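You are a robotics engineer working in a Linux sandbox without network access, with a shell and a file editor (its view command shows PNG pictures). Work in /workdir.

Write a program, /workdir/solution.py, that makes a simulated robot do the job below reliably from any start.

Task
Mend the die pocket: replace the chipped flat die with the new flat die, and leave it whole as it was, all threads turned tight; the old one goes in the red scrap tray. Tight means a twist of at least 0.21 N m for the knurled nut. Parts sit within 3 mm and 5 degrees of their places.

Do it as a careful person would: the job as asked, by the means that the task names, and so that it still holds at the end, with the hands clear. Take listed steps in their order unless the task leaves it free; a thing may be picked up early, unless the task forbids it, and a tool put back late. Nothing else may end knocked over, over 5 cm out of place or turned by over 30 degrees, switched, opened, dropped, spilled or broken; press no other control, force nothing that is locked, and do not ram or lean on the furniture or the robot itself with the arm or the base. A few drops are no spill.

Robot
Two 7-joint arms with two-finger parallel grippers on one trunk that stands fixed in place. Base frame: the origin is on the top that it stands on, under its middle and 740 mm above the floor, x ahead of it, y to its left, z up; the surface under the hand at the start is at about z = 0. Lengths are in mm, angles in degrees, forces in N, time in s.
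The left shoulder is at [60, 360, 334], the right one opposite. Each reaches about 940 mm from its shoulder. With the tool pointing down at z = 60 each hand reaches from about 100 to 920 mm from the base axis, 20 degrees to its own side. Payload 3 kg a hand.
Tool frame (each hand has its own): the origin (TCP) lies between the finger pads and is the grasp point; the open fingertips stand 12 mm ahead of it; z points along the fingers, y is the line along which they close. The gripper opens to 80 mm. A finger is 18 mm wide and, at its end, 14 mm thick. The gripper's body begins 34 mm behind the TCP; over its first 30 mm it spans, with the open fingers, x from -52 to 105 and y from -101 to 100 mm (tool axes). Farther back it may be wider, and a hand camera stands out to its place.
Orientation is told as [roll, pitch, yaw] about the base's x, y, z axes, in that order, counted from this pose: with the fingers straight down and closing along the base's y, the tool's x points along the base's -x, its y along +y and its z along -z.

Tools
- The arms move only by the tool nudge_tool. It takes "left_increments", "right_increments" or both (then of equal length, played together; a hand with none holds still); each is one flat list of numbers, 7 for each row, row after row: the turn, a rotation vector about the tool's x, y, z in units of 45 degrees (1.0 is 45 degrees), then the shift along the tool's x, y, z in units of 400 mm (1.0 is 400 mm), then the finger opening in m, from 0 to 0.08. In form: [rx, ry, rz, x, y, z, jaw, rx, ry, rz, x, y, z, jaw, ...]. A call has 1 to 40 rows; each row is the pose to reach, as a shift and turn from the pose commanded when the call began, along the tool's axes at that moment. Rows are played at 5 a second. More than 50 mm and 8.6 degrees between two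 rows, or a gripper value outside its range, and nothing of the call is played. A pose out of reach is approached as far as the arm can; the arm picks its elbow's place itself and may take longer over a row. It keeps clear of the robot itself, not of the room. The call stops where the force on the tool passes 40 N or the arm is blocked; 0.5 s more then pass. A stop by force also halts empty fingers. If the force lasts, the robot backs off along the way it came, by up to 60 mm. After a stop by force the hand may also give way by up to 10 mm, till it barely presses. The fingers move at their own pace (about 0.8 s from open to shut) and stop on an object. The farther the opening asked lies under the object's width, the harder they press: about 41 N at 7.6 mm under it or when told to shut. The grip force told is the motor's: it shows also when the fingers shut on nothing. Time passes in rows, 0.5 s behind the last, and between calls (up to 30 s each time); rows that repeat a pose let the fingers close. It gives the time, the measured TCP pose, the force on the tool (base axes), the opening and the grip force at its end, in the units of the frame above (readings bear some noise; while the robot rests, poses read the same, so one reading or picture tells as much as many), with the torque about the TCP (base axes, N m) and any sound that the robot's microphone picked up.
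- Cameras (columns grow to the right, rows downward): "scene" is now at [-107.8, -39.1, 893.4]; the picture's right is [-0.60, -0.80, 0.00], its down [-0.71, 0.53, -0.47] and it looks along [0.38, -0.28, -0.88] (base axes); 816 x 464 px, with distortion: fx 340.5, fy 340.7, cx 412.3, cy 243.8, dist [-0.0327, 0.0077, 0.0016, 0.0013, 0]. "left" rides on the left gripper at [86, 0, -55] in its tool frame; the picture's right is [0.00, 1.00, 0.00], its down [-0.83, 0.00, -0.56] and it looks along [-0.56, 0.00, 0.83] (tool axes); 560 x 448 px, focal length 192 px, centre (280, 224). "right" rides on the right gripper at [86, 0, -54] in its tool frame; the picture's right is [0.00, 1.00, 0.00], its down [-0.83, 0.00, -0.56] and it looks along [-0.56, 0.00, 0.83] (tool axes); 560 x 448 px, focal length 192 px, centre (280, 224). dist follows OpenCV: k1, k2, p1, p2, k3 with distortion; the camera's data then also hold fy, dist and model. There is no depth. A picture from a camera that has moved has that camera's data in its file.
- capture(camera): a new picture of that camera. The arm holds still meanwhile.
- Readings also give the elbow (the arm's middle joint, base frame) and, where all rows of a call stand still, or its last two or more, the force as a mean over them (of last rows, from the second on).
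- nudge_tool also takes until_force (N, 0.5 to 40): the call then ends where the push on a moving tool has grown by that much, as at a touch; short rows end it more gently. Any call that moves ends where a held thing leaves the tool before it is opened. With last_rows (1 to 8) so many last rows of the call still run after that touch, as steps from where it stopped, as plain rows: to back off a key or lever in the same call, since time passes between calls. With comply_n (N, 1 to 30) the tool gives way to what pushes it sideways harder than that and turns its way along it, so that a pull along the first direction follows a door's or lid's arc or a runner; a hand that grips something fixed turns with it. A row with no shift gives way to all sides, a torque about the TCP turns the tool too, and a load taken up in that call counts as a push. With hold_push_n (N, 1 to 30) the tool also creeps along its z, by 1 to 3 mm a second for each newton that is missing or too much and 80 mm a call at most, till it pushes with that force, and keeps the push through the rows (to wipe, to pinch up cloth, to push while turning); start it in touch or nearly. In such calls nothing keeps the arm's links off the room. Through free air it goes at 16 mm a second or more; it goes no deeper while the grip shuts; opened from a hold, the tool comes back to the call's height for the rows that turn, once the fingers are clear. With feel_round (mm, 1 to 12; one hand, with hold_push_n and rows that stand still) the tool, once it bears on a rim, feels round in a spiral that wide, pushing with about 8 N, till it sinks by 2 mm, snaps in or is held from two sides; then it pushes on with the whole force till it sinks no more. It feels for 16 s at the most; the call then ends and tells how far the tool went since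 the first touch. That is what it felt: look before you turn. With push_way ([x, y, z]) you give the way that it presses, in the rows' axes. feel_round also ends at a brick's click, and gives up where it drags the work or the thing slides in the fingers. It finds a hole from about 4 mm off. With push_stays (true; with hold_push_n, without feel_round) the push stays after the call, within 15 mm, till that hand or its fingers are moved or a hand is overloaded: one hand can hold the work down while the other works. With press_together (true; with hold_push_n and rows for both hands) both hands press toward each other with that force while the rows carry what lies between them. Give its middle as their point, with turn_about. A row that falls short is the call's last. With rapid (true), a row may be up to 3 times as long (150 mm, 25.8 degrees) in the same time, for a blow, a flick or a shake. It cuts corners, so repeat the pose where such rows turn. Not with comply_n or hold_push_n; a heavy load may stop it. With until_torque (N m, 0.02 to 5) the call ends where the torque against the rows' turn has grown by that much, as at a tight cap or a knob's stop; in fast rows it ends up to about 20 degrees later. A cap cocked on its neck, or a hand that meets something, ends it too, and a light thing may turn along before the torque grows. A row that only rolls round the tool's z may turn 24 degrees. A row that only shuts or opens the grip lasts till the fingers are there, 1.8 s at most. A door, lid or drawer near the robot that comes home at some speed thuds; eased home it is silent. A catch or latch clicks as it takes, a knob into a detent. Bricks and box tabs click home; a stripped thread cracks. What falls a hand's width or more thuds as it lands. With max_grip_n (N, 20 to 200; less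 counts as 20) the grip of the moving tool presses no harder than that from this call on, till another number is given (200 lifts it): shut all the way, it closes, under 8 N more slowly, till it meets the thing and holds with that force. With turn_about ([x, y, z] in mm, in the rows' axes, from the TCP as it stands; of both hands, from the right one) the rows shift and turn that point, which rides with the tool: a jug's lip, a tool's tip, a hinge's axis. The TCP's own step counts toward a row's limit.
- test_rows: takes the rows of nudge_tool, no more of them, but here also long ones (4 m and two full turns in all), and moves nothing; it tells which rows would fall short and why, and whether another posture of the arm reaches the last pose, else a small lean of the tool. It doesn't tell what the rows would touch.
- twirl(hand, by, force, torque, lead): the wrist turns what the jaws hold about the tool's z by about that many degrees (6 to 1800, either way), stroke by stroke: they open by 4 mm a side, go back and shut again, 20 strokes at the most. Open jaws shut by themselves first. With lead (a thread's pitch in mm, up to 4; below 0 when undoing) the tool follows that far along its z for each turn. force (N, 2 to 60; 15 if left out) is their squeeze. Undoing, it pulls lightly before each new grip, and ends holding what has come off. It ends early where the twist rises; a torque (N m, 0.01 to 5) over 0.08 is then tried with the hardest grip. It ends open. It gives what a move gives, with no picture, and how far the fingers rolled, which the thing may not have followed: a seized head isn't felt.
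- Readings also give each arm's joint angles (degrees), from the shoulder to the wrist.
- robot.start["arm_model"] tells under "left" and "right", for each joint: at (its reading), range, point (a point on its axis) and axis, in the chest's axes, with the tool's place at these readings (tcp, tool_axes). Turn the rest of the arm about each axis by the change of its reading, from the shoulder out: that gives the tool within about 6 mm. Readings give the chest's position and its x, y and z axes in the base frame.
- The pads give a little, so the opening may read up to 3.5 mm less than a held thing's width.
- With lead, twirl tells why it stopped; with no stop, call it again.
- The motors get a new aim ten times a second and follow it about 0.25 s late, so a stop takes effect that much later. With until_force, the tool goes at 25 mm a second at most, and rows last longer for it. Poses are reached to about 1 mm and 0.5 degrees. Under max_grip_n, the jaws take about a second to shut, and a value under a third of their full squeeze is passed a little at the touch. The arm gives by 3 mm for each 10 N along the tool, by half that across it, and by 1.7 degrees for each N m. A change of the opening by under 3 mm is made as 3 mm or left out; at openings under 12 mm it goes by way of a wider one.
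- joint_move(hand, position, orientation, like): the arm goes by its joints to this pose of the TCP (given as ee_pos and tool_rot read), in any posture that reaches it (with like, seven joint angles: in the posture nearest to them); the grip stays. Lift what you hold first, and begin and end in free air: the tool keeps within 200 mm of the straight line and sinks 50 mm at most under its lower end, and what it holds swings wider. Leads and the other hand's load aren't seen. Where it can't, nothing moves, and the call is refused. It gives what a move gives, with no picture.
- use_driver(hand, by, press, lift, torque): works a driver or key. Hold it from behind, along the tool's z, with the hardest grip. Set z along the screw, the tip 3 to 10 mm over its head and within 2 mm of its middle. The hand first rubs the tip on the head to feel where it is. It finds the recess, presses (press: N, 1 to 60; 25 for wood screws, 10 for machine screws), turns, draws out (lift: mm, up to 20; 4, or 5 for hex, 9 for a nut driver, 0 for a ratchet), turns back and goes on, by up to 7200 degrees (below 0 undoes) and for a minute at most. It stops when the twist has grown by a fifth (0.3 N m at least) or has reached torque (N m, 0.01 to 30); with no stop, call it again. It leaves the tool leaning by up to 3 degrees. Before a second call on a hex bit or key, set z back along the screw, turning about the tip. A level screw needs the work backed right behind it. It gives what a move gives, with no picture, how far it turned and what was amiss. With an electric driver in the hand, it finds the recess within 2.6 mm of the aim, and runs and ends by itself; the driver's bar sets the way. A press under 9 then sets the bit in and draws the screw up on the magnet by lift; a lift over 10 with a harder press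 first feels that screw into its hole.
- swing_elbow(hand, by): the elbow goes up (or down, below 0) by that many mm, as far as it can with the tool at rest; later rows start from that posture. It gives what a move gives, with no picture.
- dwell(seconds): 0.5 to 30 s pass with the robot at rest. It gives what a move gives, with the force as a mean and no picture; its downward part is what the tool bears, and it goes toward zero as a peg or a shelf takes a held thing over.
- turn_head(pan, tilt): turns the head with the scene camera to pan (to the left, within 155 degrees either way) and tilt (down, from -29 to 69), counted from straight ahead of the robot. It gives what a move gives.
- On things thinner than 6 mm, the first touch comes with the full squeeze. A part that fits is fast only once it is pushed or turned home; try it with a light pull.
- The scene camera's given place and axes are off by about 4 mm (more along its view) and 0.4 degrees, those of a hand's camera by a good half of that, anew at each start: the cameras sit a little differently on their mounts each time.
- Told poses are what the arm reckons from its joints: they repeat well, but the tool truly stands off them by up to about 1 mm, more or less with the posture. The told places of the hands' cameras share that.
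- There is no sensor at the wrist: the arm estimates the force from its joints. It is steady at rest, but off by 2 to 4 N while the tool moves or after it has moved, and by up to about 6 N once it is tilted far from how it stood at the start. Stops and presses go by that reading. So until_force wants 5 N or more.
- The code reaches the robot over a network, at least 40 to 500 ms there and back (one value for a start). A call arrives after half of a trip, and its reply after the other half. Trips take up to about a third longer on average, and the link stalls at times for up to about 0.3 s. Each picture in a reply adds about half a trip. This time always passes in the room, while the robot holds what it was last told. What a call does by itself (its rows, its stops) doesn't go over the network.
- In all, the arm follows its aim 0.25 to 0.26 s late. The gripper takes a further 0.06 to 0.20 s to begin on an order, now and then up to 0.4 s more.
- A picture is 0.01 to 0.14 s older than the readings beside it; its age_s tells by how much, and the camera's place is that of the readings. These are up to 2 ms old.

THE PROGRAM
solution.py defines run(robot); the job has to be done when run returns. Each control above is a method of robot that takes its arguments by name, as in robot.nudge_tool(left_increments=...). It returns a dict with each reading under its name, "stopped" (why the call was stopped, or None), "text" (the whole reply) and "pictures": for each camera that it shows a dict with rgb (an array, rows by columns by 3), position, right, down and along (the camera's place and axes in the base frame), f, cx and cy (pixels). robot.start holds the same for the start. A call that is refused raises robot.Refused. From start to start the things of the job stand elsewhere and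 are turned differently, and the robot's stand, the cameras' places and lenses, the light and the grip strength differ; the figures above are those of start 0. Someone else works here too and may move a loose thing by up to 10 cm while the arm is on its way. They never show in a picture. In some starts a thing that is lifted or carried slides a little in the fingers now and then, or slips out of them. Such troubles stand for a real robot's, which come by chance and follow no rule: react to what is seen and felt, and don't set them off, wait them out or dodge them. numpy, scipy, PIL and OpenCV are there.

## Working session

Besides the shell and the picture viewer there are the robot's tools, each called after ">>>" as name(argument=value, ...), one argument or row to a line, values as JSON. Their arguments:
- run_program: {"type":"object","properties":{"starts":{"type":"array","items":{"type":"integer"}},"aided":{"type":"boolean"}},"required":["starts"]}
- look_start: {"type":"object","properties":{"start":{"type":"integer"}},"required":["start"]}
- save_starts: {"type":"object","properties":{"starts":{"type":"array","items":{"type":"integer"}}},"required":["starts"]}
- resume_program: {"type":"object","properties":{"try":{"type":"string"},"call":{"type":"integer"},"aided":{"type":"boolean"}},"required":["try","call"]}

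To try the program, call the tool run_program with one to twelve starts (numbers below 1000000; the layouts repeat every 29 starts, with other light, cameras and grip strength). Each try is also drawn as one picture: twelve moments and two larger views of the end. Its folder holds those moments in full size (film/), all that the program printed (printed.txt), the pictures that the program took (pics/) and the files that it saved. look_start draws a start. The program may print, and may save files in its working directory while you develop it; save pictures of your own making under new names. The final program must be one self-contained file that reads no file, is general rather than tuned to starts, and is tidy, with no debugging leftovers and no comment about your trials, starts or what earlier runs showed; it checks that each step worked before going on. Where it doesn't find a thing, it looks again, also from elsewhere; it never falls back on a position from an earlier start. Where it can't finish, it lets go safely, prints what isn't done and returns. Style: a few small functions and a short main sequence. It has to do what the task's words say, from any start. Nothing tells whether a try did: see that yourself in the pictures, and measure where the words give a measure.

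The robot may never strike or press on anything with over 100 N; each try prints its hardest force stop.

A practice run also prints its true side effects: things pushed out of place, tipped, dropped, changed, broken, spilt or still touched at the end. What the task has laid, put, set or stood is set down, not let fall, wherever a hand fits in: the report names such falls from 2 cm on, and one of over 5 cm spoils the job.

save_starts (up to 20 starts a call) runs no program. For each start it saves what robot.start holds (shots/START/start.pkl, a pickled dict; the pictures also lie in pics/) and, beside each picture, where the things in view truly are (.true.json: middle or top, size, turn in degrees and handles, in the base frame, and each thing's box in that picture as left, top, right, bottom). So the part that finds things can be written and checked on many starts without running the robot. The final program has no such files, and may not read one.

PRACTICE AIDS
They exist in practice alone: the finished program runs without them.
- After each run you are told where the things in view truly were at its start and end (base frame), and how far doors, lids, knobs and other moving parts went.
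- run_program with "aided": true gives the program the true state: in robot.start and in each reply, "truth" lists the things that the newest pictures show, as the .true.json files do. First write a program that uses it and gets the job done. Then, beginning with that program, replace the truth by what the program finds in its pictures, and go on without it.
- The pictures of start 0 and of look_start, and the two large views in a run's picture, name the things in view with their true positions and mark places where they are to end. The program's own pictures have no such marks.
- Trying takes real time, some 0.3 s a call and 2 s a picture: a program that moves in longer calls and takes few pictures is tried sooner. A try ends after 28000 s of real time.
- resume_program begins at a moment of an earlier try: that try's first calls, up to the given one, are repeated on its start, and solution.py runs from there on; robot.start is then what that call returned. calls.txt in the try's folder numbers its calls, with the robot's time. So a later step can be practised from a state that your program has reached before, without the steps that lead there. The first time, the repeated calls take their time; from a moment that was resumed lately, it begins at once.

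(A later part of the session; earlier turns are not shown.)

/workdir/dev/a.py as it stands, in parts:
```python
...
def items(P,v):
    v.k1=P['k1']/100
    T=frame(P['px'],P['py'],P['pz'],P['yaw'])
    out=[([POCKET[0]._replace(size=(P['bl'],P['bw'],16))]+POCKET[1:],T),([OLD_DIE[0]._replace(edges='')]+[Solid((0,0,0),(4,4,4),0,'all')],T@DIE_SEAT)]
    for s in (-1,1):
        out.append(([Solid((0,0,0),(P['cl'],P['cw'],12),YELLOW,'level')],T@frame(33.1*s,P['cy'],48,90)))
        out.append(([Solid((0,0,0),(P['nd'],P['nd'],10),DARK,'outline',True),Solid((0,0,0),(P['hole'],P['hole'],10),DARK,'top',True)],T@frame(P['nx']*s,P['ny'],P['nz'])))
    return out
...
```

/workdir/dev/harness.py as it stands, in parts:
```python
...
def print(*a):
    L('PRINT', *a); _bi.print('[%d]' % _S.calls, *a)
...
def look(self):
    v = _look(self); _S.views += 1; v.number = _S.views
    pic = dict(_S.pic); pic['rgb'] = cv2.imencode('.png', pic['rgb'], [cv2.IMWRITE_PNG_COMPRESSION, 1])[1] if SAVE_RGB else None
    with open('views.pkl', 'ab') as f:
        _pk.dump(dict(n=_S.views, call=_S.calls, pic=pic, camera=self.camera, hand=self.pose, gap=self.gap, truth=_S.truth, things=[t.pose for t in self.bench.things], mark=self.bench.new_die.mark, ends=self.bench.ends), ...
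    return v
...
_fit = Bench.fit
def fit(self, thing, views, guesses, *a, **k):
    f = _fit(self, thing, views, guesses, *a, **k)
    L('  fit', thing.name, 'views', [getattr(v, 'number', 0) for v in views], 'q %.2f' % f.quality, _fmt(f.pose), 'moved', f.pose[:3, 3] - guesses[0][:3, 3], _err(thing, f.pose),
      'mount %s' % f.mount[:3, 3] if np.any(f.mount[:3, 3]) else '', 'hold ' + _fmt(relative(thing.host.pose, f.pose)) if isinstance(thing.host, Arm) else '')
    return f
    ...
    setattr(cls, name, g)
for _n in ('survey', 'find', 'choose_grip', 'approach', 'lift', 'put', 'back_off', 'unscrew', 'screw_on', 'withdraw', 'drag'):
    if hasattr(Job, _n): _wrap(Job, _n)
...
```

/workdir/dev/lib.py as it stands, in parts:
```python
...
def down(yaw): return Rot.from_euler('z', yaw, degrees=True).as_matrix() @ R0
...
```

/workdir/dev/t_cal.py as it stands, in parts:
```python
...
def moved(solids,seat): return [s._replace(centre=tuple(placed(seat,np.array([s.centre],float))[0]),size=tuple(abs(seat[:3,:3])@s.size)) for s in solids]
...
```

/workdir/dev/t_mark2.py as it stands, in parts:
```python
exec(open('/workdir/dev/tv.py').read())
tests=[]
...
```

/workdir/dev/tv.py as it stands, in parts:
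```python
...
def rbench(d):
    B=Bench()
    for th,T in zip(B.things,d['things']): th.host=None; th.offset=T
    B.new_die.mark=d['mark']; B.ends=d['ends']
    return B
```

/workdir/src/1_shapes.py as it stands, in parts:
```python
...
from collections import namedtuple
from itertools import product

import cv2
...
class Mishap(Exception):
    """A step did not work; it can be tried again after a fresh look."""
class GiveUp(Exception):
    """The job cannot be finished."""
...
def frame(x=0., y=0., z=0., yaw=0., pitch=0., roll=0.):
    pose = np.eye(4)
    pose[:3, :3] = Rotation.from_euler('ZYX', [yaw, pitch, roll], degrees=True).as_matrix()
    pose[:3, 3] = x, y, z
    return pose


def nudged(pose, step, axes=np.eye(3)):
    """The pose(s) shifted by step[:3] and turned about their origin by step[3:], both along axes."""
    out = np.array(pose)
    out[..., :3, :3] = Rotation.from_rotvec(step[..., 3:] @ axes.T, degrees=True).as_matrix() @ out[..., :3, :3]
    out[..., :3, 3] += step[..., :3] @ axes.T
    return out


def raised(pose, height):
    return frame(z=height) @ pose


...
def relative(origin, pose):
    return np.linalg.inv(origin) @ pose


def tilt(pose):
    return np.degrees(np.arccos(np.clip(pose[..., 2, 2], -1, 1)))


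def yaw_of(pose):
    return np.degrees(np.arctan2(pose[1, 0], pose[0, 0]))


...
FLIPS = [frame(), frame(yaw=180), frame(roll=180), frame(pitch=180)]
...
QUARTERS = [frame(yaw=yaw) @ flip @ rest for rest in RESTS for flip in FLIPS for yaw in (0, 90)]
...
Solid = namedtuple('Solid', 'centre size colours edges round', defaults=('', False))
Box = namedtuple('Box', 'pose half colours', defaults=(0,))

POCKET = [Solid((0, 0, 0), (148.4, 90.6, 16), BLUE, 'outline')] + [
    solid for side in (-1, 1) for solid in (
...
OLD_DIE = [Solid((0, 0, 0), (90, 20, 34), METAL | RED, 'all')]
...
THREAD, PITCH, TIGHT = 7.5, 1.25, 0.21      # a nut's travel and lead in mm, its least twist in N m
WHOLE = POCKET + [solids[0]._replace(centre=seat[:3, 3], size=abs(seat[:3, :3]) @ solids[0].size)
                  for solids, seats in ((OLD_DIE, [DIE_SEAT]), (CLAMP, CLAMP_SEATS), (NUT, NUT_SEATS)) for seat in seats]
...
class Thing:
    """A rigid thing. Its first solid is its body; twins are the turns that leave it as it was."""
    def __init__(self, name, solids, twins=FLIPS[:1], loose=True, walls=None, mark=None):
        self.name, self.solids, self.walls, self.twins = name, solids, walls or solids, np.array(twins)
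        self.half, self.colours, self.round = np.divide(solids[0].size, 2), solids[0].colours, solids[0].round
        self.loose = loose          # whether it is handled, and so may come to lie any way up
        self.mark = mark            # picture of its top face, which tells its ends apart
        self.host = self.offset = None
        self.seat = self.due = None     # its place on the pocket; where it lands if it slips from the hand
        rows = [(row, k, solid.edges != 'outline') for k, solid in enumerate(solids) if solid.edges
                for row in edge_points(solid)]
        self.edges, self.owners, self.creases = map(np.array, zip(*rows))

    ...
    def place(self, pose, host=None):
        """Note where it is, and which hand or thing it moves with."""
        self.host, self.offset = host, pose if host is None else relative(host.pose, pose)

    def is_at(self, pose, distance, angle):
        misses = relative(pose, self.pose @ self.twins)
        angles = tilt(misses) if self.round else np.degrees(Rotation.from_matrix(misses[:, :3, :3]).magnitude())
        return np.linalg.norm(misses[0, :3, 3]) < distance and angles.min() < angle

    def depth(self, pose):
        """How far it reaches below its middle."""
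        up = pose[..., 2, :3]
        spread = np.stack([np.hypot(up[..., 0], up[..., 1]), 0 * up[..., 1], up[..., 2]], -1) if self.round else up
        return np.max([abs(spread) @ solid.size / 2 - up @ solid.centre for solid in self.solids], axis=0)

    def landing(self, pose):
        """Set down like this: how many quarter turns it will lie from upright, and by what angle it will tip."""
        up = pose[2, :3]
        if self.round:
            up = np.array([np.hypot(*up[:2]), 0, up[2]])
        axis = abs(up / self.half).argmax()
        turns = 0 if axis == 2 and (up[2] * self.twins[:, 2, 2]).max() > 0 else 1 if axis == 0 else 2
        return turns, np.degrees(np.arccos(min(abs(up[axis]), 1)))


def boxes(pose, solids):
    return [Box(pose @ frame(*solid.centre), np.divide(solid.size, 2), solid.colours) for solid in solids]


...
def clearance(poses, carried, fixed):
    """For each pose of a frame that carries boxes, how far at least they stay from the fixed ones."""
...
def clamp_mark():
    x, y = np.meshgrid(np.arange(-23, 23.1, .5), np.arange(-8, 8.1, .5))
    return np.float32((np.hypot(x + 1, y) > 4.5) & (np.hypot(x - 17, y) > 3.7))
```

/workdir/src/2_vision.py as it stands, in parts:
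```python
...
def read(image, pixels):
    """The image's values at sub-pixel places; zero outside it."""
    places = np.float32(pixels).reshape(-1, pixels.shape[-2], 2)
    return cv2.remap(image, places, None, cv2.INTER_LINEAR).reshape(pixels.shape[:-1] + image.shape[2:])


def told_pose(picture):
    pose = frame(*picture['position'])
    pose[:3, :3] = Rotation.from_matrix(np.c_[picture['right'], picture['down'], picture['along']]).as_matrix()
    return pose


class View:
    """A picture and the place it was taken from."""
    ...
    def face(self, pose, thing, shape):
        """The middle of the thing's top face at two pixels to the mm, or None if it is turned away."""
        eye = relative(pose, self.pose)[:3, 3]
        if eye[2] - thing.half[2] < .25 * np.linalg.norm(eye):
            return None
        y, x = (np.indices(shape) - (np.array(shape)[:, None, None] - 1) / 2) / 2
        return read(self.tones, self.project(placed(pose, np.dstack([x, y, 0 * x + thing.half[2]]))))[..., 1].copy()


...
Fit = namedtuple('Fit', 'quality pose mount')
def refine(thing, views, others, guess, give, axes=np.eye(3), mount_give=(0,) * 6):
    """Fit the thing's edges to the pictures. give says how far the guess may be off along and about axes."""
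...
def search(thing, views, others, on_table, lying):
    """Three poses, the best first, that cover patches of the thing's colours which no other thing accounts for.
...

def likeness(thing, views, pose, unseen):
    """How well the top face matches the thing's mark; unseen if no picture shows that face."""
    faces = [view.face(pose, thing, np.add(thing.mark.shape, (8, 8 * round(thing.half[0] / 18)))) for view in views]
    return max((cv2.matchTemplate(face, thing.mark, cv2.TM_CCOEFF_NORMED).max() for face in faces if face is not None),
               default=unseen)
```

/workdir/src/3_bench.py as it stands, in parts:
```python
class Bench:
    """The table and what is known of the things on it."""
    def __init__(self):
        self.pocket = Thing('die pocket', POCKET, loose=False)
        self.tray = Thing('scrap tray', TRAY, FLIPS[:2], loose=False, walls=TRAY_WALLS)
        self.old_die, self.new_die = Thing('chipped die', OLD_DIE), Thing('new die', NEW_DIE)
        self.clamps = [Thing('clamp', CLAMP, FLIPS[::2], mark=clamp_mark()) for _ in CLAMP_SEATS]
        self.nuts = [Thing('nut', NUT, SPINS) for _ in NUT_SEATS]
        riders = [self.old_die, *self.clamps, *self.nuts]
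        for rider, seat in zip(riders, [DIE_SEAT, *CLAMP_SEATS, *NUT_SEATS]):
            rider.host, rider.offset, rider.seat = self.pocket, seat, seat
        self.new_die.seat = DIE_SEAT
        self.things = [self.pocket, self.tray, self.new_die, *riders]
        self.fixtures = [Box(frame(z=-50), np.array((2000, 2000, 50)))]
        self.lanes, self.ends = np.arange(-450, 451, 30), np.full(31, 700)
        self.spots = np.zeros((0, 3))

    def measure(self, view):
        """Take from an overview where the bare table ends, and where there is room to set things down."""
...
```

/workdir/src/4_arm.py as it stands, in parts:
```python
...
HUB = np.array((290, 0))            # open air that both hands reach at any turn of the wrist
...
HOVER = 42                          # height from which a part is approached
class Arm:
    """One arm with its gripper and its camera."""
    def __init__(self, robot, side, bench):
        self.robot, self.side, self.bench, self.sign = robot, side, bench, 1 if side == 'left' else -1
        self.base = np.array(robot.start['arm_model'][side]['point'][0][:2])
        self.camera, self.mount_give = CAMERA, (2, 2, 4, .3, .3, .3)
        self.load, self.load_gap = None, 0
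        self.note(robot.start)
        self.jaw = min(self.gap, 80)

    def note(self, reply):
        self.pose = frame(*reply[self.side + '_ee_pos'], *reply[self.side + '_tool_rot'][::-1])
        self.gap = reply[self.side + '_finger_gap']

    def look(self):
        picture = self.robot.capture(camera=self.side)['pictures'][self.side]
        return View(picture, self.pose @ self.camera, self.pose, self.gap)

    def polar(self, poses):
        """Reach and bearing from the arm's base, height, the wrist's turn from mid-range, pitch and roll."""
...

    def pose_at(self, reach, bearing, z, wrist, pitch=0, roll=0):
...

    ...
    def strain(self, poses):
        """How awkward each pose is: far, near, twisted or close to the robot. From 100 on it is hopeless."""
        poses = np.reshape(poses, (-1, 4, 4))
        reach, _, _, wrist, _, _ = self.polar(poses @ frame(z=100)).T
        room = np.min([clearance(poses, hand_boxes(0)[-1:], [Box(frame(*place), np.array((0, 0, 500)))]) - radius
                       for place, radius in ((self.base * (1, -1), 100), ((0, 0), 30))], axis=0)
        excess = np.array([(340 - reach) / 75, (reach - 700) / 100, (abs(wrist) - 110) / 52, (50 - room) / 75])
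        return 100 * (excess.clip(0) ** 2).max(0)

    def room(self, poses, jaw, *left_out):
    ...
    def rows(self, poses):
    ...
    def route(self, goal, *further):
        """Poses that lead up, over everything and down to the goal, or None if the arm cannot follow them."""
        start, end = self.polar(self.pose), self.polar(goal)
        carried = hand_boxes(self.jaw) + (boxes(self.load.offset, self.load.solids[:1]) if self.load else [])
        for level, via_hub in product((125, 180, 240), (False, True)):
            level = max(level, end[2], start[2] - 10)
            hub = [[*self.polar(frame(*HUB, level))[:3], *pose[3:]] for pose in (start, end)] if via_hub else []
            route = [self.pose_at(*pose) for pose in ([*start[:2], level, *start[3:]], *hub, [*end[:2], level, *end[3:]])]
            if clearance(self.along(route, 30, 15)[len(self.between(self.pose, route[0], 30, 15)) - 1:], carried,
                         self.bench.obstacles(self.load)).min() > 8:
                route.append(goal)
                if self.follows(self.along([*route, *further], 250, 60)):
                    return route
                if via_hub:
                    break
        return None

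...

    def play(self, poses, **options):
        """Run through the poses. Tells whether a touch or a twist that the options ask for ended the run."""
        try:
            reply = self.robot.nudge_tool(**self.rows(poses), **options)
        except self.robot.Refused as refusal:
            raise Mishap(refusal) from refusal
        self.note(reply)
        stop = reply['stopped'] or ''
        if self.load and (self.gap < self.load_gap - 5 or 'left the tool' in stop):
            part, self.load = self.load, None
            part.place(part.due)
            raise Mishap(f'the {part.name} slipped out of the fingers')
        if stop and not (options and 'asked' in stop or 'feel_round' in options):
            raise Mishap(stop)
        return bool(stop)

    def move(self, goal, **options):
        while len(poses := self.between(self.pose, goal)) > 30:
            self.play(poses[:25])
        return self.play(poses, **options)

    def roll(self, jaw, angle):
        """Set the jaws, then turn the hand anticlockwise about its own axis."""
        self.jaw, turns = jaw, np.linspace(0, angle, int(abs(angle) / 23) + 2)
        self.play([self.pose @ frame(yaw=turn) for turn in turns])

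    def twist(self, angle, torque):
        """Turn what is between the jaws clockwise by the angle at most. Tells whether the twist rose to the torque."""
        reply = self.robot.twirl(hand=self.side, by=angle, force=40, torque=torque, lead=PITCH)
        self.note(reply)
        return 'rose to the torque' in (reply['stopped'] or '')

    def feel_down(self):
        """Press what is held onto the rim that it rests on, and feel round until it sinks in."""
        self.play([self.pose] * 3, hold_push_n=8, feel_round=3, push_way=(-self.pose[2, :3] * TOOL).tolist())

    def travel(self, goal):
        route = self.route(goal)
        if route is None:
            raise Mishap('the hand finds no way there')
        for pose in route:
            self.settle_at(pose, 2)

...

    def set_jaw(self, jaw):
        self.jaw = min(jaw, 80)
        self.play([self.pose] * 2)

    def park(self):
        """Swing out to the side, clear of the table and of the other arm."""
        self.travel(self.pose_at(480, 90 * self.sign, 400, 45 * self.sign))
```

```bash
cd /workdir; python - <<'E'
def sub(f, a, b):
    s=open(f).read(); assert s.count(a)==1, (f,a,s.count(a))
    open(f,'w').write(s.replace(a,b))
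def between(f,a,b,new):
    s=open(f).read(); i=s.index(a); j=s.index(b,i) if b else len(s); open(f,'w').write(s[:i]+new+s[j:])
f='src/1_shapes.py'
between(f,"    def landing(self, pose):","def boxes(",'''    def upward(self, pose):
        """The direction, in its own frame, that will point up once it is let go like this on the table."""
        up = pose[2, :3]
        sides = np.array([(*up[:2], 0), (0, 0, up[2])]) if self.round else np.diag(up)
        side = sides[(np.linalg.norm(sides, axis=1) / self.half[-len(sides):]).argmax()]
        return side / np.linalg.norm(side)

    def tip(self, pose):
        """By what angle it will tip once it is let go like this."""
        return np.degrees(np.arccos(min(self.upward(pose) @ pose[2, :3], 1)))

    def turns_left(self, pose):
        """How often it must be turned over in the hand to get it from there the right way up."""
        up = self.upward(pose)
        return 0 if (self.twins[:, 2, :3] @ up).max() > .9 else 1 if up[0] else 2

    def rested(self, pose):
        axis = np.cross(pose[:3, :3] @ self.upward(pose), (0, 0, 1))
        pose = nudged(pose, np.r_[0, 0, 0, axis / (np.linalg.norm(axis) + 1e-9) * self.tip(pose)])
        return raised(pose, self.depth(pose) - pose[2, 3])


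''')
sub(f,"""        self.mark = mark            # picture of its top face, which tells its ends apart
        self.host = self.offset = None
        self.seat = self.due = None     # its place on the pocket; where it lands if it slips from the hand
""","""        self.mark = mark            # what its top face shows, which tells its ends apart
        self.seat = None            # its place on the pocket
        self.fell = False           # whether it came to where it is by a fall
        self.host = self.offset = None
""")
sub(f,"Box = namedtuple('Box', 'pose half colours', defaults=(0,))\n","Box = namedtuple('Box', 'pose half colours', defaults=(0,))\nMark = namedtuple('Mark', 'picture line')       # at two pixels to the mm, with the width of its dark lines\n")
sub(f,"    return np.float32((np.hypot(x + 1, y) > 4.5) & (np.hypot(x - 17, y) > 3.7))","    return Mark(np.float32((np.hypot(x + 1, y) > 4.5) & (np.hypot(x - 17, y) > 3.7)), 6)")
f='src/2_vision.py'
sub(f,"np.dstack([x, y, 0 * x + thing.half[2]]))))[..., 1].copy()","np.dstack([x, y, 0 * x + thing.half[2] + .8]))))[..., 1].copy()")
between(f,"def likeness(",None,'''def dark_lines(picture, line):
    dark = cv2.morphologyEx(picture, cv2.MORPH_BLACKHAT, np.ones((4 * line + 1,) * 2, np.uint8))
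    return dark - cv2.GaussianBlur(dark, (0, 0), line)


def shows_mark(thing, views, pose):
    """1 if the thing's mark is seen where this pose puts it, -1 if it is missing there, 0 if that cannot be seen."""
    if thing.mark is None:
        return 0
    faces = [view.face(pose @ twin, thing, np.add(thing.mark.picture.shape, (8, 16)))
             for view in views for twin in thing.twins]
    matches = [cv2.matchTemplate(dark_lines(face, thing.mark.line), dark_lines(*thing.mark), cv2.TM_CCOEFF_NORMED).max()
               for face in faces if face is not None]
    return np.sign(max(matches, default=.6) - .6)
''')
f='src/3_bench.py'
sub(f,"Thing('chipped die', OLD_DIE)","Thing('chipped die', OLD_DIE, FLIPS)")
between(f,"    def fit(self",None,'''    def fit(self, thing, views, guesses, give, favour=0, **freedom):
        """The best fit from these guesses, with some favour for the first; the thing's mark tells its ends apart."""
        host, offset, fits = thing.host, thing.offset, []
        for guess in guesses:
            thing.place(guess)
            fits.append(refine(thing, views, self.around(thing), guess, give, **freedom))
        thing.host, thing.offset = host, offset
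        return max(fits, key=lambda fit: fit.quality + .15 * shows_mark(thing, views, fit.pose) + favour * (fit is fits[0]))

    def host_at(self, pose):
        """The pocket or the tray, if the pose lies over it."""
        return next((host for host in (self.pocket, self.tray)
                     if (abs(relative(host.pose, pose)[:2, 3]) < host.half[:2]).all()), None)

    def settle(self, thing, pose):
        """Note a thing's pose. What lies flat on the table is levelled; what rests on another thing moves with it."""
        host = self.host_at(pose) if thing.loose else None
        flat = thing.tip(pose) < 5 and pose[2, 3] - thing.depth(pose) < 2.5
        thing.place(thing.rested(pose) if flat and not host else pose, host)
''')
f='src/4_arm.py'
sub(f,"        self.load, self.load_gap = None, 0\n","""        self.load, self.load_gap = None, 0
        self.due = None             # where the load is first looked for if it slips out
        self.snags = []             # poses at which the hand was held up
""")
sub(f,"""        return 100 * (excess.clip(0) ** 2).max(0)
""","""        snags = sum(np.abs(relative(snag, poses) - np.eye(4))[:, :3].dot((60, 60, 60, 1)).max(1) < 40 for snag in self.snags)
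        return 100 * (excess.clip(0) ** 2).max(0) + 35 * snags
""")
between(f,"    def play(self","    def roll(",'''    def play(self, poses, **options):
        """Run through the poses. Tells whether a touch that the options ask for ended the run."""
        try:
            reply = self.robot.nudge_tool(**self.rows(poses), **options)
        except self.robot.Refused as refusal:
            raise Mishap(refusal) from refusal
        self.note(reply)
        stop = reply['stopped'] or ''
        if self.load and (self.gap < self.load_gap - 5 or 'left the tool' in stop):
            part, self.load = self.load, None
            part.place(self.due)
            part.fell = True
            raise Mishap(f'the {part.name} slipped out of the fingers')
        if 'asked' in stop or 'feel_round' in options:
            return True
        if stop or self.miss(poses[-1]) > 7:
            raise self.snag(stop or 'the hand does not get there')
        return False

    def miss(self, pose):
        """How far the hand is from the pose, in mm or half degrees."""
        miss = relative(pose, self.pose)
        return max(*abs(miss[:3, 3]), 2 * np.degrees(Rotation.from_matrix(miss[:3, :3]).magnitude()))

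    def snag(self, reason):
        self.snags.append(self.pose)
        return Mishap(reason)

    def move(self, goal, slack=0, **options):
        if self.miss(goal) < slack:
            return False
        while len(poses := self.between(self.pose, goal)) > 30:
            self.play(poses[:25])
        return self.play(poses, **options)

    def descend(self, goal):
        if self.move(goal, 2, until_force=10):
            raise self.snag('the hand met something on its way down')

    def lower(self, goal):
        """Go down to 3 mm under the goal, slowly at the end, or until the load bears."""
        self.play(self.between(self.pose, raised(goal, 4)) + [raised(goal, z) for z in range(3, -4, -1)], until_force=6)

''')
between(f,"        for pose in route:\n            self.settle_at","    def set_jaw(",'''        for pose in route[:-1]:
            self.move(pose, 3)
        self.descend(goal)

''')
sub(f,"level = max(level, end[2], start[2] - 10)","level = max(level, end[2], min(start[2], 240))")
sub(f,"self.pose_at(480, 90 * self.sign, 400, 45 * self.sign)","self.pose_at(480, 90 * self.sign, 400, 45 * self.sign)")
sub(f,"level = max(level, end[2], min(start[2], 240))","level = max(level, end[2], start[2] - 2)")
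E
cat > src/5_job.py <<'E'

# ---------------------------------------------------------------- the job

GOOD = .55                                              # least quality of a fit that is believed
FLAT, FREE = (4, 4, 0, 0, 0, 4), (4, 4, 4, 5, 5, 5)     # how a thing may differ from a guess
HELD = (1.5, .3, 2, .3, 3, .3)                          # and how it may shift between the fingers
LOOKOUTS = [(330, -300), (120, -200), (330, 0), (330, 300), (420, -480), (120, 200)]
PITCHES = (0, 20, -20, 45, -45)

Grip = namedtuple('Grip', 'pose width opening')
Goal = namedtuple('Goal', 'host seats')                 # poses on a thing, any of which will do
TABLE = Goal(None, [])


class Job:
    def __init__(self, robot):
        self.robot, self.bench = robot, Bench()
        self.arms = [Arm(robot, side, self.bench) for side in ('left', 'right')]
        self.arm = self.arms[0]

    # ------------------------------------------------------------ looking

    def survey(self):
        """Find the things from above, choose the arm for the pocket, and take a close look with its camera."""
        bench = self.bench
        for arm in self.arms:
            arm.park()
        self.robot.turn_head(pan=0, tilt=66)
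        picture = self.robot.capture(camera='scene')['pictures']['scene']
        overview = View(picture, told_pose(picture))
        bench.measure(overview)
        for thing in (bench.pocket, bench.tray, bench.new_die):
            thing.place(next(bench.guesses(thing, [overview], True)))
        work = [bench.pocket.pose @ frame(x, 0, 60, yaw) for x in (-35, 35) for yaw in range(0, 360, 20)]
        self.arms.sort(key=lambda arm: arm.strain(work).clip(0, 100).sum())
        self.arm = self.arms[0]
        self.calibrate(self.find(bench.pocket, bench.pocket.pose[:2, 3]))
        for thing in (bench.new_die, bench.tray):
            self.find(thing, thing.pose[:2, 3])
        return True

    def calibrate(self, views):
        """Work out from pictures of the whole pocket how the camera sits on the hand."""
        arm, pocket = self.arm, self.bench.pocket
        fit = refine(Thing('', WHOLE), views, [], pocket.pose, FLAT, mount_give=arm.mount_give)
        pocket.place(fit.pose)
        arm.camera, arm.mount_give = arm.camera @ fit.mount, (0,) * 6

    def look_round(self, place):
        """Pictures of a place from four sides, or from as near to it as the hand gets."""
        arm, views = self.arm, []
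        inward = (HUB - place) / max(np.linalg.norm(HUB - place), 1)
        for wrist in np.array((-135, -45, 45, 135)) * (1 if arm.polar(arm.pose)[3] < 0 else -1):
            for shift, z in product((0, 40, 80, 130, 200), (125, 180)):
                pose = arm.upright(place + shift * inward, z, wrist)
                if arm.strain(pose) < 70 and arm.room(pose, arm.jaw) > 10 and arm.route(pose):
                    arm.travel(pose)
                    views.append(arm.look())
                    break
        return views

    def spot(self, thing, views, place):
        """The best fit of a thing that may be anywhere in these pictures, but is likeliest to lie near a place."""
        best = Fit(0, np.eye(4), np.eye(4))
        for lying in (True, False)[:1 + thing.loose] if views else ():
            for guess in self.bench.guesses(thing, views, lying):
                flips = [thing.rested(pose) if lying else pose for pose in guess @ FLIPS[:4 if thing.loose else 2]]
                fit = self.bench.fit(thing, views, flips, FLAT if lying else FREE, mount_give=self.arm.mount_give)
                doubt = .08 * (not lying) + np.clip(np.linalg.norm(fit.pose[:2, 3] - place) - 60, 0, 300) / 1200
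                if fit.quality - doubt > best.quality:
                    best = fit._replace(quality=fit.quality - doubt)
                if best.quality > .75:
                    return best
        return best

    def find(self, thing, place):
        """Look for a thing at a place, then wherever it seems to be, then all over the table."""
        places, seen = [place, *LOOKOUTS], []
        while places:
            seen.append(np.array(places.pop(0)))
            views = self.look_round(seen[-1])
            fit = self.spot(thing, views, seen[-1])
            distances = np.linalg.norm(seen - fit.pose[:2, 3], axis=1)
            if fit.quality > GOOD and distances[-1] < 60 or fit.quality > .75 and distances[-1] < 120:
                self.bench.settle(thing, fit.pose)
                return views
            if fit.quality > .3 and distances.min() >= 60:
                places.insert(0, fit.pose[:2, 3])
        raise GiveUp(f'the {thing.name} is nowhere to be seen')

    def confirm(self, thing, views):
        """Whether the pictures show the thing about where it is thought to be. If so, its pose is put right."""
        before = thing.pose
        fit = self.bench.fit(thing, views, before @ FLIPS[:1 if thing.mark is None else 4],
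                             FLAT if thing.tip(before) < 2 else FREE, .1, mount_give=self.arm.mount_give)
        if fit.quality < GOOD or np.linalg.norm(fit.pose[:3, 3] - before[:3, 3]) > 6:
            return False
        self.bench.settle(thing, fit.pose)
        return True

    def track(self, thing, view=None):
        """Make sure of a thing and of what it rests on. False if the hand had to go and look for one of them."""
        view = view or self.arm.look()
        for each in filter(None, (thing.host, thing)):
            if not self.confirm(each, [view]):
                self.find(each, self.arm.pose[:2, 3])
                return False
        return True

    def check_hold(self, view):
        """See how the part sits in the fingers; it may have slid down."""
        arm, part = self.arm, self.arm.load
        guesses = [raised(part.pose, -slide) for slide in (0, 3, 6)]
        fit = self.bench.fit(part, [view], guesses, HELD, axes=arm.pose[:3, :3])
        if fit.quality > .4:
            part.place(fit.pose, arm)

    # ------------------------------------------------------------ planning

    def grips(self, arm, part):
        """The ways to take the part that touch nothing else, the easiest first."""
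        options = []
        for twin, quarter in product(part.twins[:6] if part.round else FLIPS[:1], QUARTERS):
            upright = part.pose @ twin @ quarter
            length, width, height = part.half @ abs(quarter[:3, :3])
            if upright[2, 2] > .7 and abs(upright[2, 1]) < .5 and 10 * part.round < width < 30:
                for along, pitch in product((0, 12, -12, 24, -24, 36, -36), PITCHES):
                    lift = max(np.clip(height - 4, 4, 21) if not part.round else 4,
                               13.7 + abs(pitch) / 20 - part.depth(part.pose))
                    if abs(along) < length - 7:
                        options.append((upright @ frame(along, 0, lift, pitch=pitch), 2 * width, abs(along) + 2 * width))
        poses, widths, costs = map(np.array, zip(*options))
        strains, grips = arm.strain(poses), []
        for k in np.argsort(costs + strains / 2 + 1.5 * tilt(poses)):
            if strains[k] < 100 and tilt(poses[k]) < 50:
                grips += [Grip(poses[k], widths[k], widths[k] + play) for play in (16, 7)
                          if arm.room(poses[k], widths[k] + play, part if part.round else None) > .6][:1]
        return grips

    def onto_seats(self, goal, part, hold):
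        """Hand poses, with their costs, that bring the part, held like this, to the goal."""
        poses = (goal.host.pose @ np.array(goal.seats)[:, None] @ part.twins).reshape(-1, 4, 4) @ np.linalg.inv(hold)
        return poses, np.repeat(np.arange(len(goal.seats)), len(part.twins))

    def onto_table(self, spots, turns, tip, part, hold):
        """The same for the table, with at most so many turns left and so far to tip."""
        poses, costs = [], []
        pitches = [pitch for pitch in PITCHES if part.turns_left(frame(pitch=pitch) @ hold) <= turns
                   and part.tip(frame(pitch=pitch) @ hold) < tip]
        for (spot, cost), pitch, yaw in product(spots, pitches, range(0, 360, 30)):
            lying = frame(yaw=yaw, pitch=pitch) @ hold
            poses.append(frame(*(spot + (0, 0, part.depth(lying)) - lying[:3, 3]), yaw, pitch))
            costs.append(cost + abs(pitch) + self.arms[0].strain(frame(*spot, yaw + 180))[0].clip(0, 100) / 2)
        return np.array(poses), np.array(costs)

    def spots(self, part):
        """The best free spots of the table for the part, each with a cost."""
        bench = self.bench
        poses = np.array([frame(*spot, 0) for spot in bench.spots])
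        room = clearance(poses, [Box(frame(), np.zeros(3))], bench.fixtures[1:] + bench.around(part)) - part.half[0]
        distance = np.linalg.norm(bench.spots - bench.pocket.pose[:3, 3], axis=1)
        strain = np.mean([self.arms[0].strain(poses @ frame(z=20, yaw=yaw)).clip(0, 100) for yaw in range(0, 360, 45)], 0)
        costs = 2 * (60 - room).clip(0) + (200 - distance).clip(0) + distance / 10 + 2 * strain
        costs += np.min([self.arm.strain(poses @ frame(z=20, yaw=yaw)) for yaw in range(0, 360, 90)], 0)
        return [(bench.spots[k], costs[k]) for k in np.argsort(np.where(room > 30, costs, np.inf))[:6]]

    def stages(self, part, goal):
        """Where to take a part, by preference: to the goal, or to the table, as near the right way up as can be."""
        direct = [partial(self.onto_seats, goal)] if goal.host and self.arm is self.arms[0] else []
        spots = self.spots(part)
        return direct + [partial(self.onto_table, spots, *limits) for limits in ((0, 8), (0, 28), (1, 8), (2, 8))]

    def releases(self, stage, part, grip):
        """The best hand poses at which the part, taken with the hand at grip, can be let go at this stage."""
        arm, hold = self.arm, relative(grip, part.pose)
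        poses, costs = stage(part, hold)
        if not len(poses):
            return []
        strains, width = arm.strain(poses), 2 * (part.half[0] if part.round else part.half @ abs(hold[1, :3]))
        fine = (strains < 100) & (tilt(poses) < 50) & (arm.room(poses, width + 8, part) > .3)
        order = np.argsort(costs + strains + abs(arm.polar(poses)[:, 3] - arm.polar(grip)[3]) / 20)
        return list(poses[order][fine[order]][:4])

    def can_reach(self, pose):
        return self.arm.route(raised(pose, HOVER), pose) is not None

    def choose_grip(self, part, goal):
        """A grip from which the part can be taken on. The other arm helps if the part is out of reach."""
        for arm in self.arms:
            grips, refused = self.grips(arm, part), set()
            if grips and arm is not self.arm:
                self.arm.park()
                self.arm = arm
            for stage, (k, grip) in product(self.stages(part, goal), enumerate(grips)):
                if k not in refused and (releases := self.releases(stage, part, grip.pose)):
                    if not self.can_reach(grip.pose):
                        refused.add(k)
                    elif any(map(self.can_reach, releases)):
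                        return grip
        raise GiveUp(f'the {part.name} lies where no hand can take it')

    def choose_release(self, part, goal):
        for stage in self.stages(part, goal):
            for release in self.releases(stage, part, self.arm.pose):
                if self.can_reach(release):
                    return release
        raise GiveUp(f'there is no place to put the {part.name}')

    # ------------------------------------------------------------ handling

    def approach(self, part, pose, opening):
        """Bring the open fingers round the part, following it if it is a little off. False if it has been moved."""
        arm, before = self.arm, part.pose
        arm.jaw = opening
        arm.travel(raised(pose, HOVER))
        if not self.track(part) or not part.is_at(before, 6, 6):
            return False
        hold = relative(pose, before)
        if part.round:
            pose = frame(*(part.pose - before)[:3, 3]) @ pose
        else:
            pose = min(part.pose @ part.twins @ np.linalg.inv(hold), key=arm.miss)
        arm.move(raised(pose, HOVER))
        arm.descend(pose)
        if not self.confirm(part, [arm.look()]) or np.linalg.norm((relative(arm.pose, part.pose) - hold)[:3, 3]) > 4:
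            raise Mishap(f'the {part.name} is not between the fingers')
        return True

    def lift(self, part, width):
        """Shut the fingers on the part and raise it. False if it is fast."""
        arm, hold = self.arm, relative(self.arm.pose, part.pose)
        arm.set_jaw(0)
        if not width - 4.5 < arm.gap < width + 2:
            raise Mishap(f'the fingers did not close on the {part.name}')
        hold[1, 3] = 0
        arm.load, arm.load_gap, arm.due = part, arm.gap, part.pose
        part.place(arm.pose @ hold, arm)
        if arm.move(raised(arm.pose, HOVER), until_force=13):
            self.let_go(arm.due)
            return False
        self.check_hold(arm.look())
        return True

    def let_go(self, pose):
        part, self.arm.load = self.arm.load, None
        self.bench.settle(part, pose)
        part.fell = False
        self.arm.set_jaw(self.arm.gap + 10)

    def put(self, part, goal):
        """Set the part down at the goal, or on the table if it has to be taken anew, and see where it rests."""
        arm = self.arm
        release = self.choose_release(part, goal)
        target = release @ part.offset
        host = self.bench.host_at(target)
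        seat = relative(host.pose, target) if host else None
        arm.travel(raised(release, HOVER))
        view = arm.look()
        self.check_hold(view)
        if host and not self.track(host, view):
            return
        arm.due = target = host.pose @ seat if host else target
        release = target @ np.linalg.inv(part.offset)
        arm.move(raised(release, HOVER))
        arm.lower(release)
        self.press_home(part, target)
        self.let_go(target)
        arm.move(raised(arm.pose, HOVER))
        self.track(part)

    def press_home(self, part, target):
        """If the part bears too high up, it has slid in the fingers or it rests on a rim and has to be felt in."""
        for attempt in range(3):
            if part.pose[2, 3] > target[2, 3] + 1.5:
                self.check_hold(self.arm.look())
            if part.pose[2, 3] < target[2, 3] + 3.5:
                return
            if attempt < 2:
                self.arm.feel_down()
        raise Mishap(f'the {part.name} does not go down into its place')

    def has_arrived(self, part, goal):
        if part.host is not goal.host or goal.host and part.fell:
            return False
        if goal.host is self.bench.pocket:
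            return part.is_at(goal.host.pose @ goal.seats[0], 2.5, 4.5)
        return part.pose[2, 3] - part.depth(part.pose) < 7

    def carry(self, part, goal):
        """Take the part one stage nearer to the goal. True once it is there."""
        if not self.arm.load:
            if self.has_arrived(part, goal):
                return True
            grip = self.choose_grip(part, goal)
            if not self.approach(part, grip.pose, grip.opening):
                return False
            self.read_label(part)
            if not self.lift(part, grip.width):
                raise Mishap(f'the {part.name} does not come free')
        self.put(part, goal)
        return False

    def read_label(self, part):
        """The new die goes in the way round that the old one's label shows."""
        if part is self.bench.old_die and self.bench.new_die.mark is None:
            self.bench.new_die.mark = Mark(self.arm.look().face(part.pose, part, (26, 44)), 3)

    def persist(self, step, *arguments):
        """Repeat a step until it has worked; after a mishap, back off and look for the step's part again first."""
        shaken = False
        for _ in range(20):
            try:
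                if shaken:
                    self.back_off(*arguments[:1])
                shaken = False
                if step(*arguments):
                    return
            except Mishap as mishap:
                print(f'Trying again: {mishap}.')
                shaken = True
        raise GiveUp('it failed again and again')

    def back_off(self, part=None):
        arm = self.arm
        if not arm.load:
            arm.set_jaw(max(arm.jaw, arm.gap + 8, 28))
        arm.move(raised(arm.pose, np.clip(125 - arm.pose[2, 3], 0, HOVER)), 2)
        if part and not arm.load:
            self.track(part)

    # ------------------------------------------------------------ threads

    def around(self, nut, yaw):
        return frame(*nut.pose[:2, 3], nut.pose[2, 3] + 4, yaw)

    def choose_stroke(self, nut):
        """The hand's yaw round the nut and the widest anticlockwise swing that it can make from there."""
        arm = self.arm
        for span in (160, 115, 69, 46):
            swings = [[self.around(nut, start + turn) for turn in np.linspace(0, span, 8)] for start in range(0, 360, 12)]
            swings = [swing for swing in swings if arm.strain(swing).max() < 100 and arm.room(swing, 40, nut).min() > .6
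                      and arm.polar(swing[0])[3] < arm.polar(swing[-1])[3]]
            for swing in sorted(swings, key=lambda swing: arm.strain(swing).max())[:3]:
                if arm.route(raised(swing[0], HOVER), swing[0], swing[-1]):
                    return yaw_of(swing[0]), span
        raise GiveUp('there is no room to turn the nut')

    def turn(self, nut, yaw, span, total):
        """Turn the nut anticlockwise by the total angle, in strokes from this yaw that are no wider than the span."""
        arm, count = self.arm, int(np.ceil(abs(total) / span))
        for _ in range(count):
            arm.move(self.around(nut, yaw), 1.8)
            arm.roll(0, total / count)
            if not 24 < arm.gap < 30:
                raise Mishap('the fingers did not close on the nut')
            nut.offset = raised(nut.seat, np.clip(self.height(nut) + total / count / 360 * PITCH, 0, THREAD))
            arm.roll(40, -total / count)

    def height(self, nut):
        return nut.offset[2, 3] - nut.seat[2, 3]

    def on_stud(self, nut):
        return nut.host is self.bench.pocket and nut.is_at(nut.host.pose @ raised(nut.seat, THREAD / 2), THREAD, 8)

    def unscrew(self, nut):
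        """Undo the nut until it lifts off its stud."""
        if self.arm.load or not self.on_stud(nut):
            return True
        yaw, span = self.choose_stroke(nut)
        if not self.approach(nut, self.around(nut, yaw), 44):
            return False
        self.turn(nut, yaw, span, 360 * (THREAD - self.height(nut)) / PITCH + 230)
        return self.lift(nut, 28)

    def screw_on(self, nut):
        """Set the nut on its stud, run it down, and tighten it until the wrist has twice felt more than enough twist."""
        arm, pocket = self.arms[0], self.bench.pocket
        if self.arm.load or nut.fell or not self.on_stud(nut):
            self.persist(self.carry, nut, Goal(pocket, [raised(nut.seat, THREAD)]))
        yaw, span = self.choose_stroke(nut)
        if not self.approach(nut, self.around(nut, yaw + span), 44):
            return False
        self.turn(nut, yaw + span, span, -360 * self.height(nut) / PITCH)
        checks = []
        while checks[-2:] != [True, True]:
            if len(checks) > 15:
                raise Mishap('the nut does not get tight')
            arm.move(self.around(nut, yaw + span), 1.8)
            checks.append(arm.twist(min(span, 120), 1.4 * TIGHT))
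            arm.move(self.around(nut, yaw + span), 1.8)
            self.turn(nut, yaw + span, span, -45)       # on to where the fingers slide on the knurl
        arm.move(raised(arm.pose, HOVER))
        self.track(nut)
        return nut.is_at(pocket.pose @ nut.seat, 2, 4)

    # ------------------------------------------------------------ finishing

    def inspect(self):
        bench = self.bench
        views = self.find(bench.pocket, bench.pocket.pose[:2, 3])
        for part in (bench.new_die, *bench.clamps, *bench.nuts):
            if not (self.confirm(part, views) and part.is_at(bench.pocket.pose @ part.seat, 3, 5)):
                raise GiveUp(f'the {part.name} does not seem to sit in its place')
        return True

    def withdraw(self):
        """Set down what is still in the hand, and take the hand away."""
        arm = self.arm
        if arm.load:
            arm.move(raised(arm.pose, -arm.pose[2, 3]), until_force=6)
            self.let_go(arm.load.pose)
        self.back_off()
        arm.park()
        return True


def run(robot):
    job = Job(robot)
    bench = job.bench
    in_tray = Goal(bench.tray, [frame(x, 0, z, yaw, roll=roll) for (z, roll), yaw, x
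                                in product(((8, 0), (1, 90)), (0, 25, -25), (0, 18, -18))])
    steps = [('find the pocket, the tray and the new die', job.survey)]
    for nut in bench.nuts:
        steps += [('undo a nut', job.unscrew, nut), ('lay a nut aside', job.carry, nut, TABLE)]
    steps += [('lay a clamp aside', job.carry, clamp, TABLE) for clamp in bench.clamps]
    steps += [('put the chipped die in the scrap tray', job.carry, bench.old_die, in_tray)]
    steps += [(f'put the {part.name} in its place', job.carry, part, Goal(bench.pocket, [part.seat]))
              for part in (bench.new_die, *bench.clamps)]
    steps += [('screw a nut on tight', job.screw_on, nut) for nut in bench.nuts]
    steps += [('check the whole pocket', job.inspect)]
    try:
        while steps:
            job.persist(*steps[0][1:])
            steps.pop(0)
        print('The die pocket is mended.')
    except GiveUp as reason:
        print(f'Stopped: {reason}. Not done: {"; ".join(step[0] for step in steps)}.')
    with suppress(GiveUp):
        job.persist(job.withdraw)
E
python - <<'E'
f='/workdir/src/1_shapes.py'; s=open(f).read()
s=s.replace("from itertools import product\n","from contextlib import suppress\nfrom functools import partial\nfrom itertools import product\n"); open(f,'w').write(s)
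f='/workdir/dev/harness.py'; s=open(f).read()
s=s.replace("mark=self.bench.new_die.mark,","mark=self.bench.new_die.mark and tuple(self.bench.new_die.mark), spots=self.bench.spots, side=self.side,").replace("'withdraw', 'drag'","'withdraw', 'drag', 'inspect'"); open(f,'w').write(s)
f='/workdir/dev/tv.py'; s=open(f).read()
s=s.replace("B.new_die.mark=d['mark']; B.ends=d['ends']","B.new_die.mark=d['mark'] and Mark(*d['mark']); B.ends=d['ends']; B.spots=d.get('spots')\n    B.fixtures+=[Box(frame(end,lane,0,pitch=26)@frame(100,0,150),np.array((100,25,150))) for end,lane in zip(B.ends,B.lanes)]"); open(f,'w').write(s)
E
dev/build.sh; python -m pyflakes solution.py 2>/dev/null | head; cat > dev/q.py <<'E'
import re,sys,glob,collections,numpy as np
S=collections.defaultdict(list)
for p in sys.argv[1:]:
  for f in glob.glob(f'/workdir/runs/{p}*/log.txt'):
    for l in open(f):
        m=re.search(r'fit (.*?) views \[(.*?)\] q (\S+) .*ERR \[(.*?)\] yaw (\S+)',l)
        if m:
            e=np.array(m[4].split(),float)
            if np.linalg.norm(e)<5: S[m[1],'multi' if ',' in m[2] else 'hold' if 'hold' in l else 'one'].append((float(m[3]),np.hypot(*e[:2]),abs(e[2])))
for k,v in sorted(S.items()):
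    v=np.array(v); print('%-26s n %3d q med %.2f low %s  xy med %.1f max %.1f z max %.1f'%(' '.join(k),len(v),np.median(v[:,0]),np.sort(v[:,0])[:5],np.median(v[:,1]),v[:,1].max(),v[:,2].max()))
E
python dev/q.py 019 021
```

```text
1181 solution.py
chipped die hold           n  15 q med 0.89 low [0.75 0.81 0.81 0.84 0.86]  xy med 0.5 max 1.1 z max 1.0
chipped die multi          n   2 q med 0.85 low [0.81 0.9 ]  xy med 0.5 max 0.8 z max 0.0
chipped die one            n  23 q med 0.80 low [0.67 0.68 0.72 0.73 0.73]  xy med 0.6 max 1.6 z max 0.0
clamp hold                 n  57 q med 0.82 low [0.59 0.59 0.59 0.59 0.62]  xy med 0.6 max 2.0 z max 1.6
clamp one                  n  72 q med 0.85 low [0.56 0.61 0.64 0.65 0.67]  xy med 0.6 max 2.0 z max 0.5
die pocket multi           n   8 q med 0.87 low [0.85 0.85 0.86 0.86 0.88]  xy med 0.6 max 0.8 z max 0.0
die pocket one             n  22 q med 0.81 low [0.7  0.71 0.72 0.73 0.75]  xy med 0.5 max 1.3 z max 0.0
new die hold               n  12 q med 0.96 low [0.82 0.85 0.86 0.93 0.94]  xy med 0.6 max 1.1 z max 1.3
new die multi              n  15 q med 0.71 low [0.63 0.65 0.67 0.68 0.69]  xy med 0.6 max 2.4 z max 0.7
new die one                n  96 q med 0.76 low [0.54 0.57 0.57 0.57 0.58]  xy med 0.9 max 2.1 z max 0.8
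nut hold                   n  52 q med 0.98 low [0.57 0.64 0.79 0.8  0.83]  xy med 0.6 max 1.6 z max 1.1
nut one                    n  96 q med 0.95 low [0.79 0.81 0.81 0.84 0.84]  xy med 0.6 max 1.5 z max 0.6
scrap tray multi           n   8 q med 0.88 low [0.81 0.86 0.86 0.87 0.88]  xy med 0.4 max 0.8 z max 0.0
scrap tray one             n   7 q med 0.87 low [0.69 0.7  0.85 0.87 0.91]  xy med 1.1 max 1.6 z max 0.0
```

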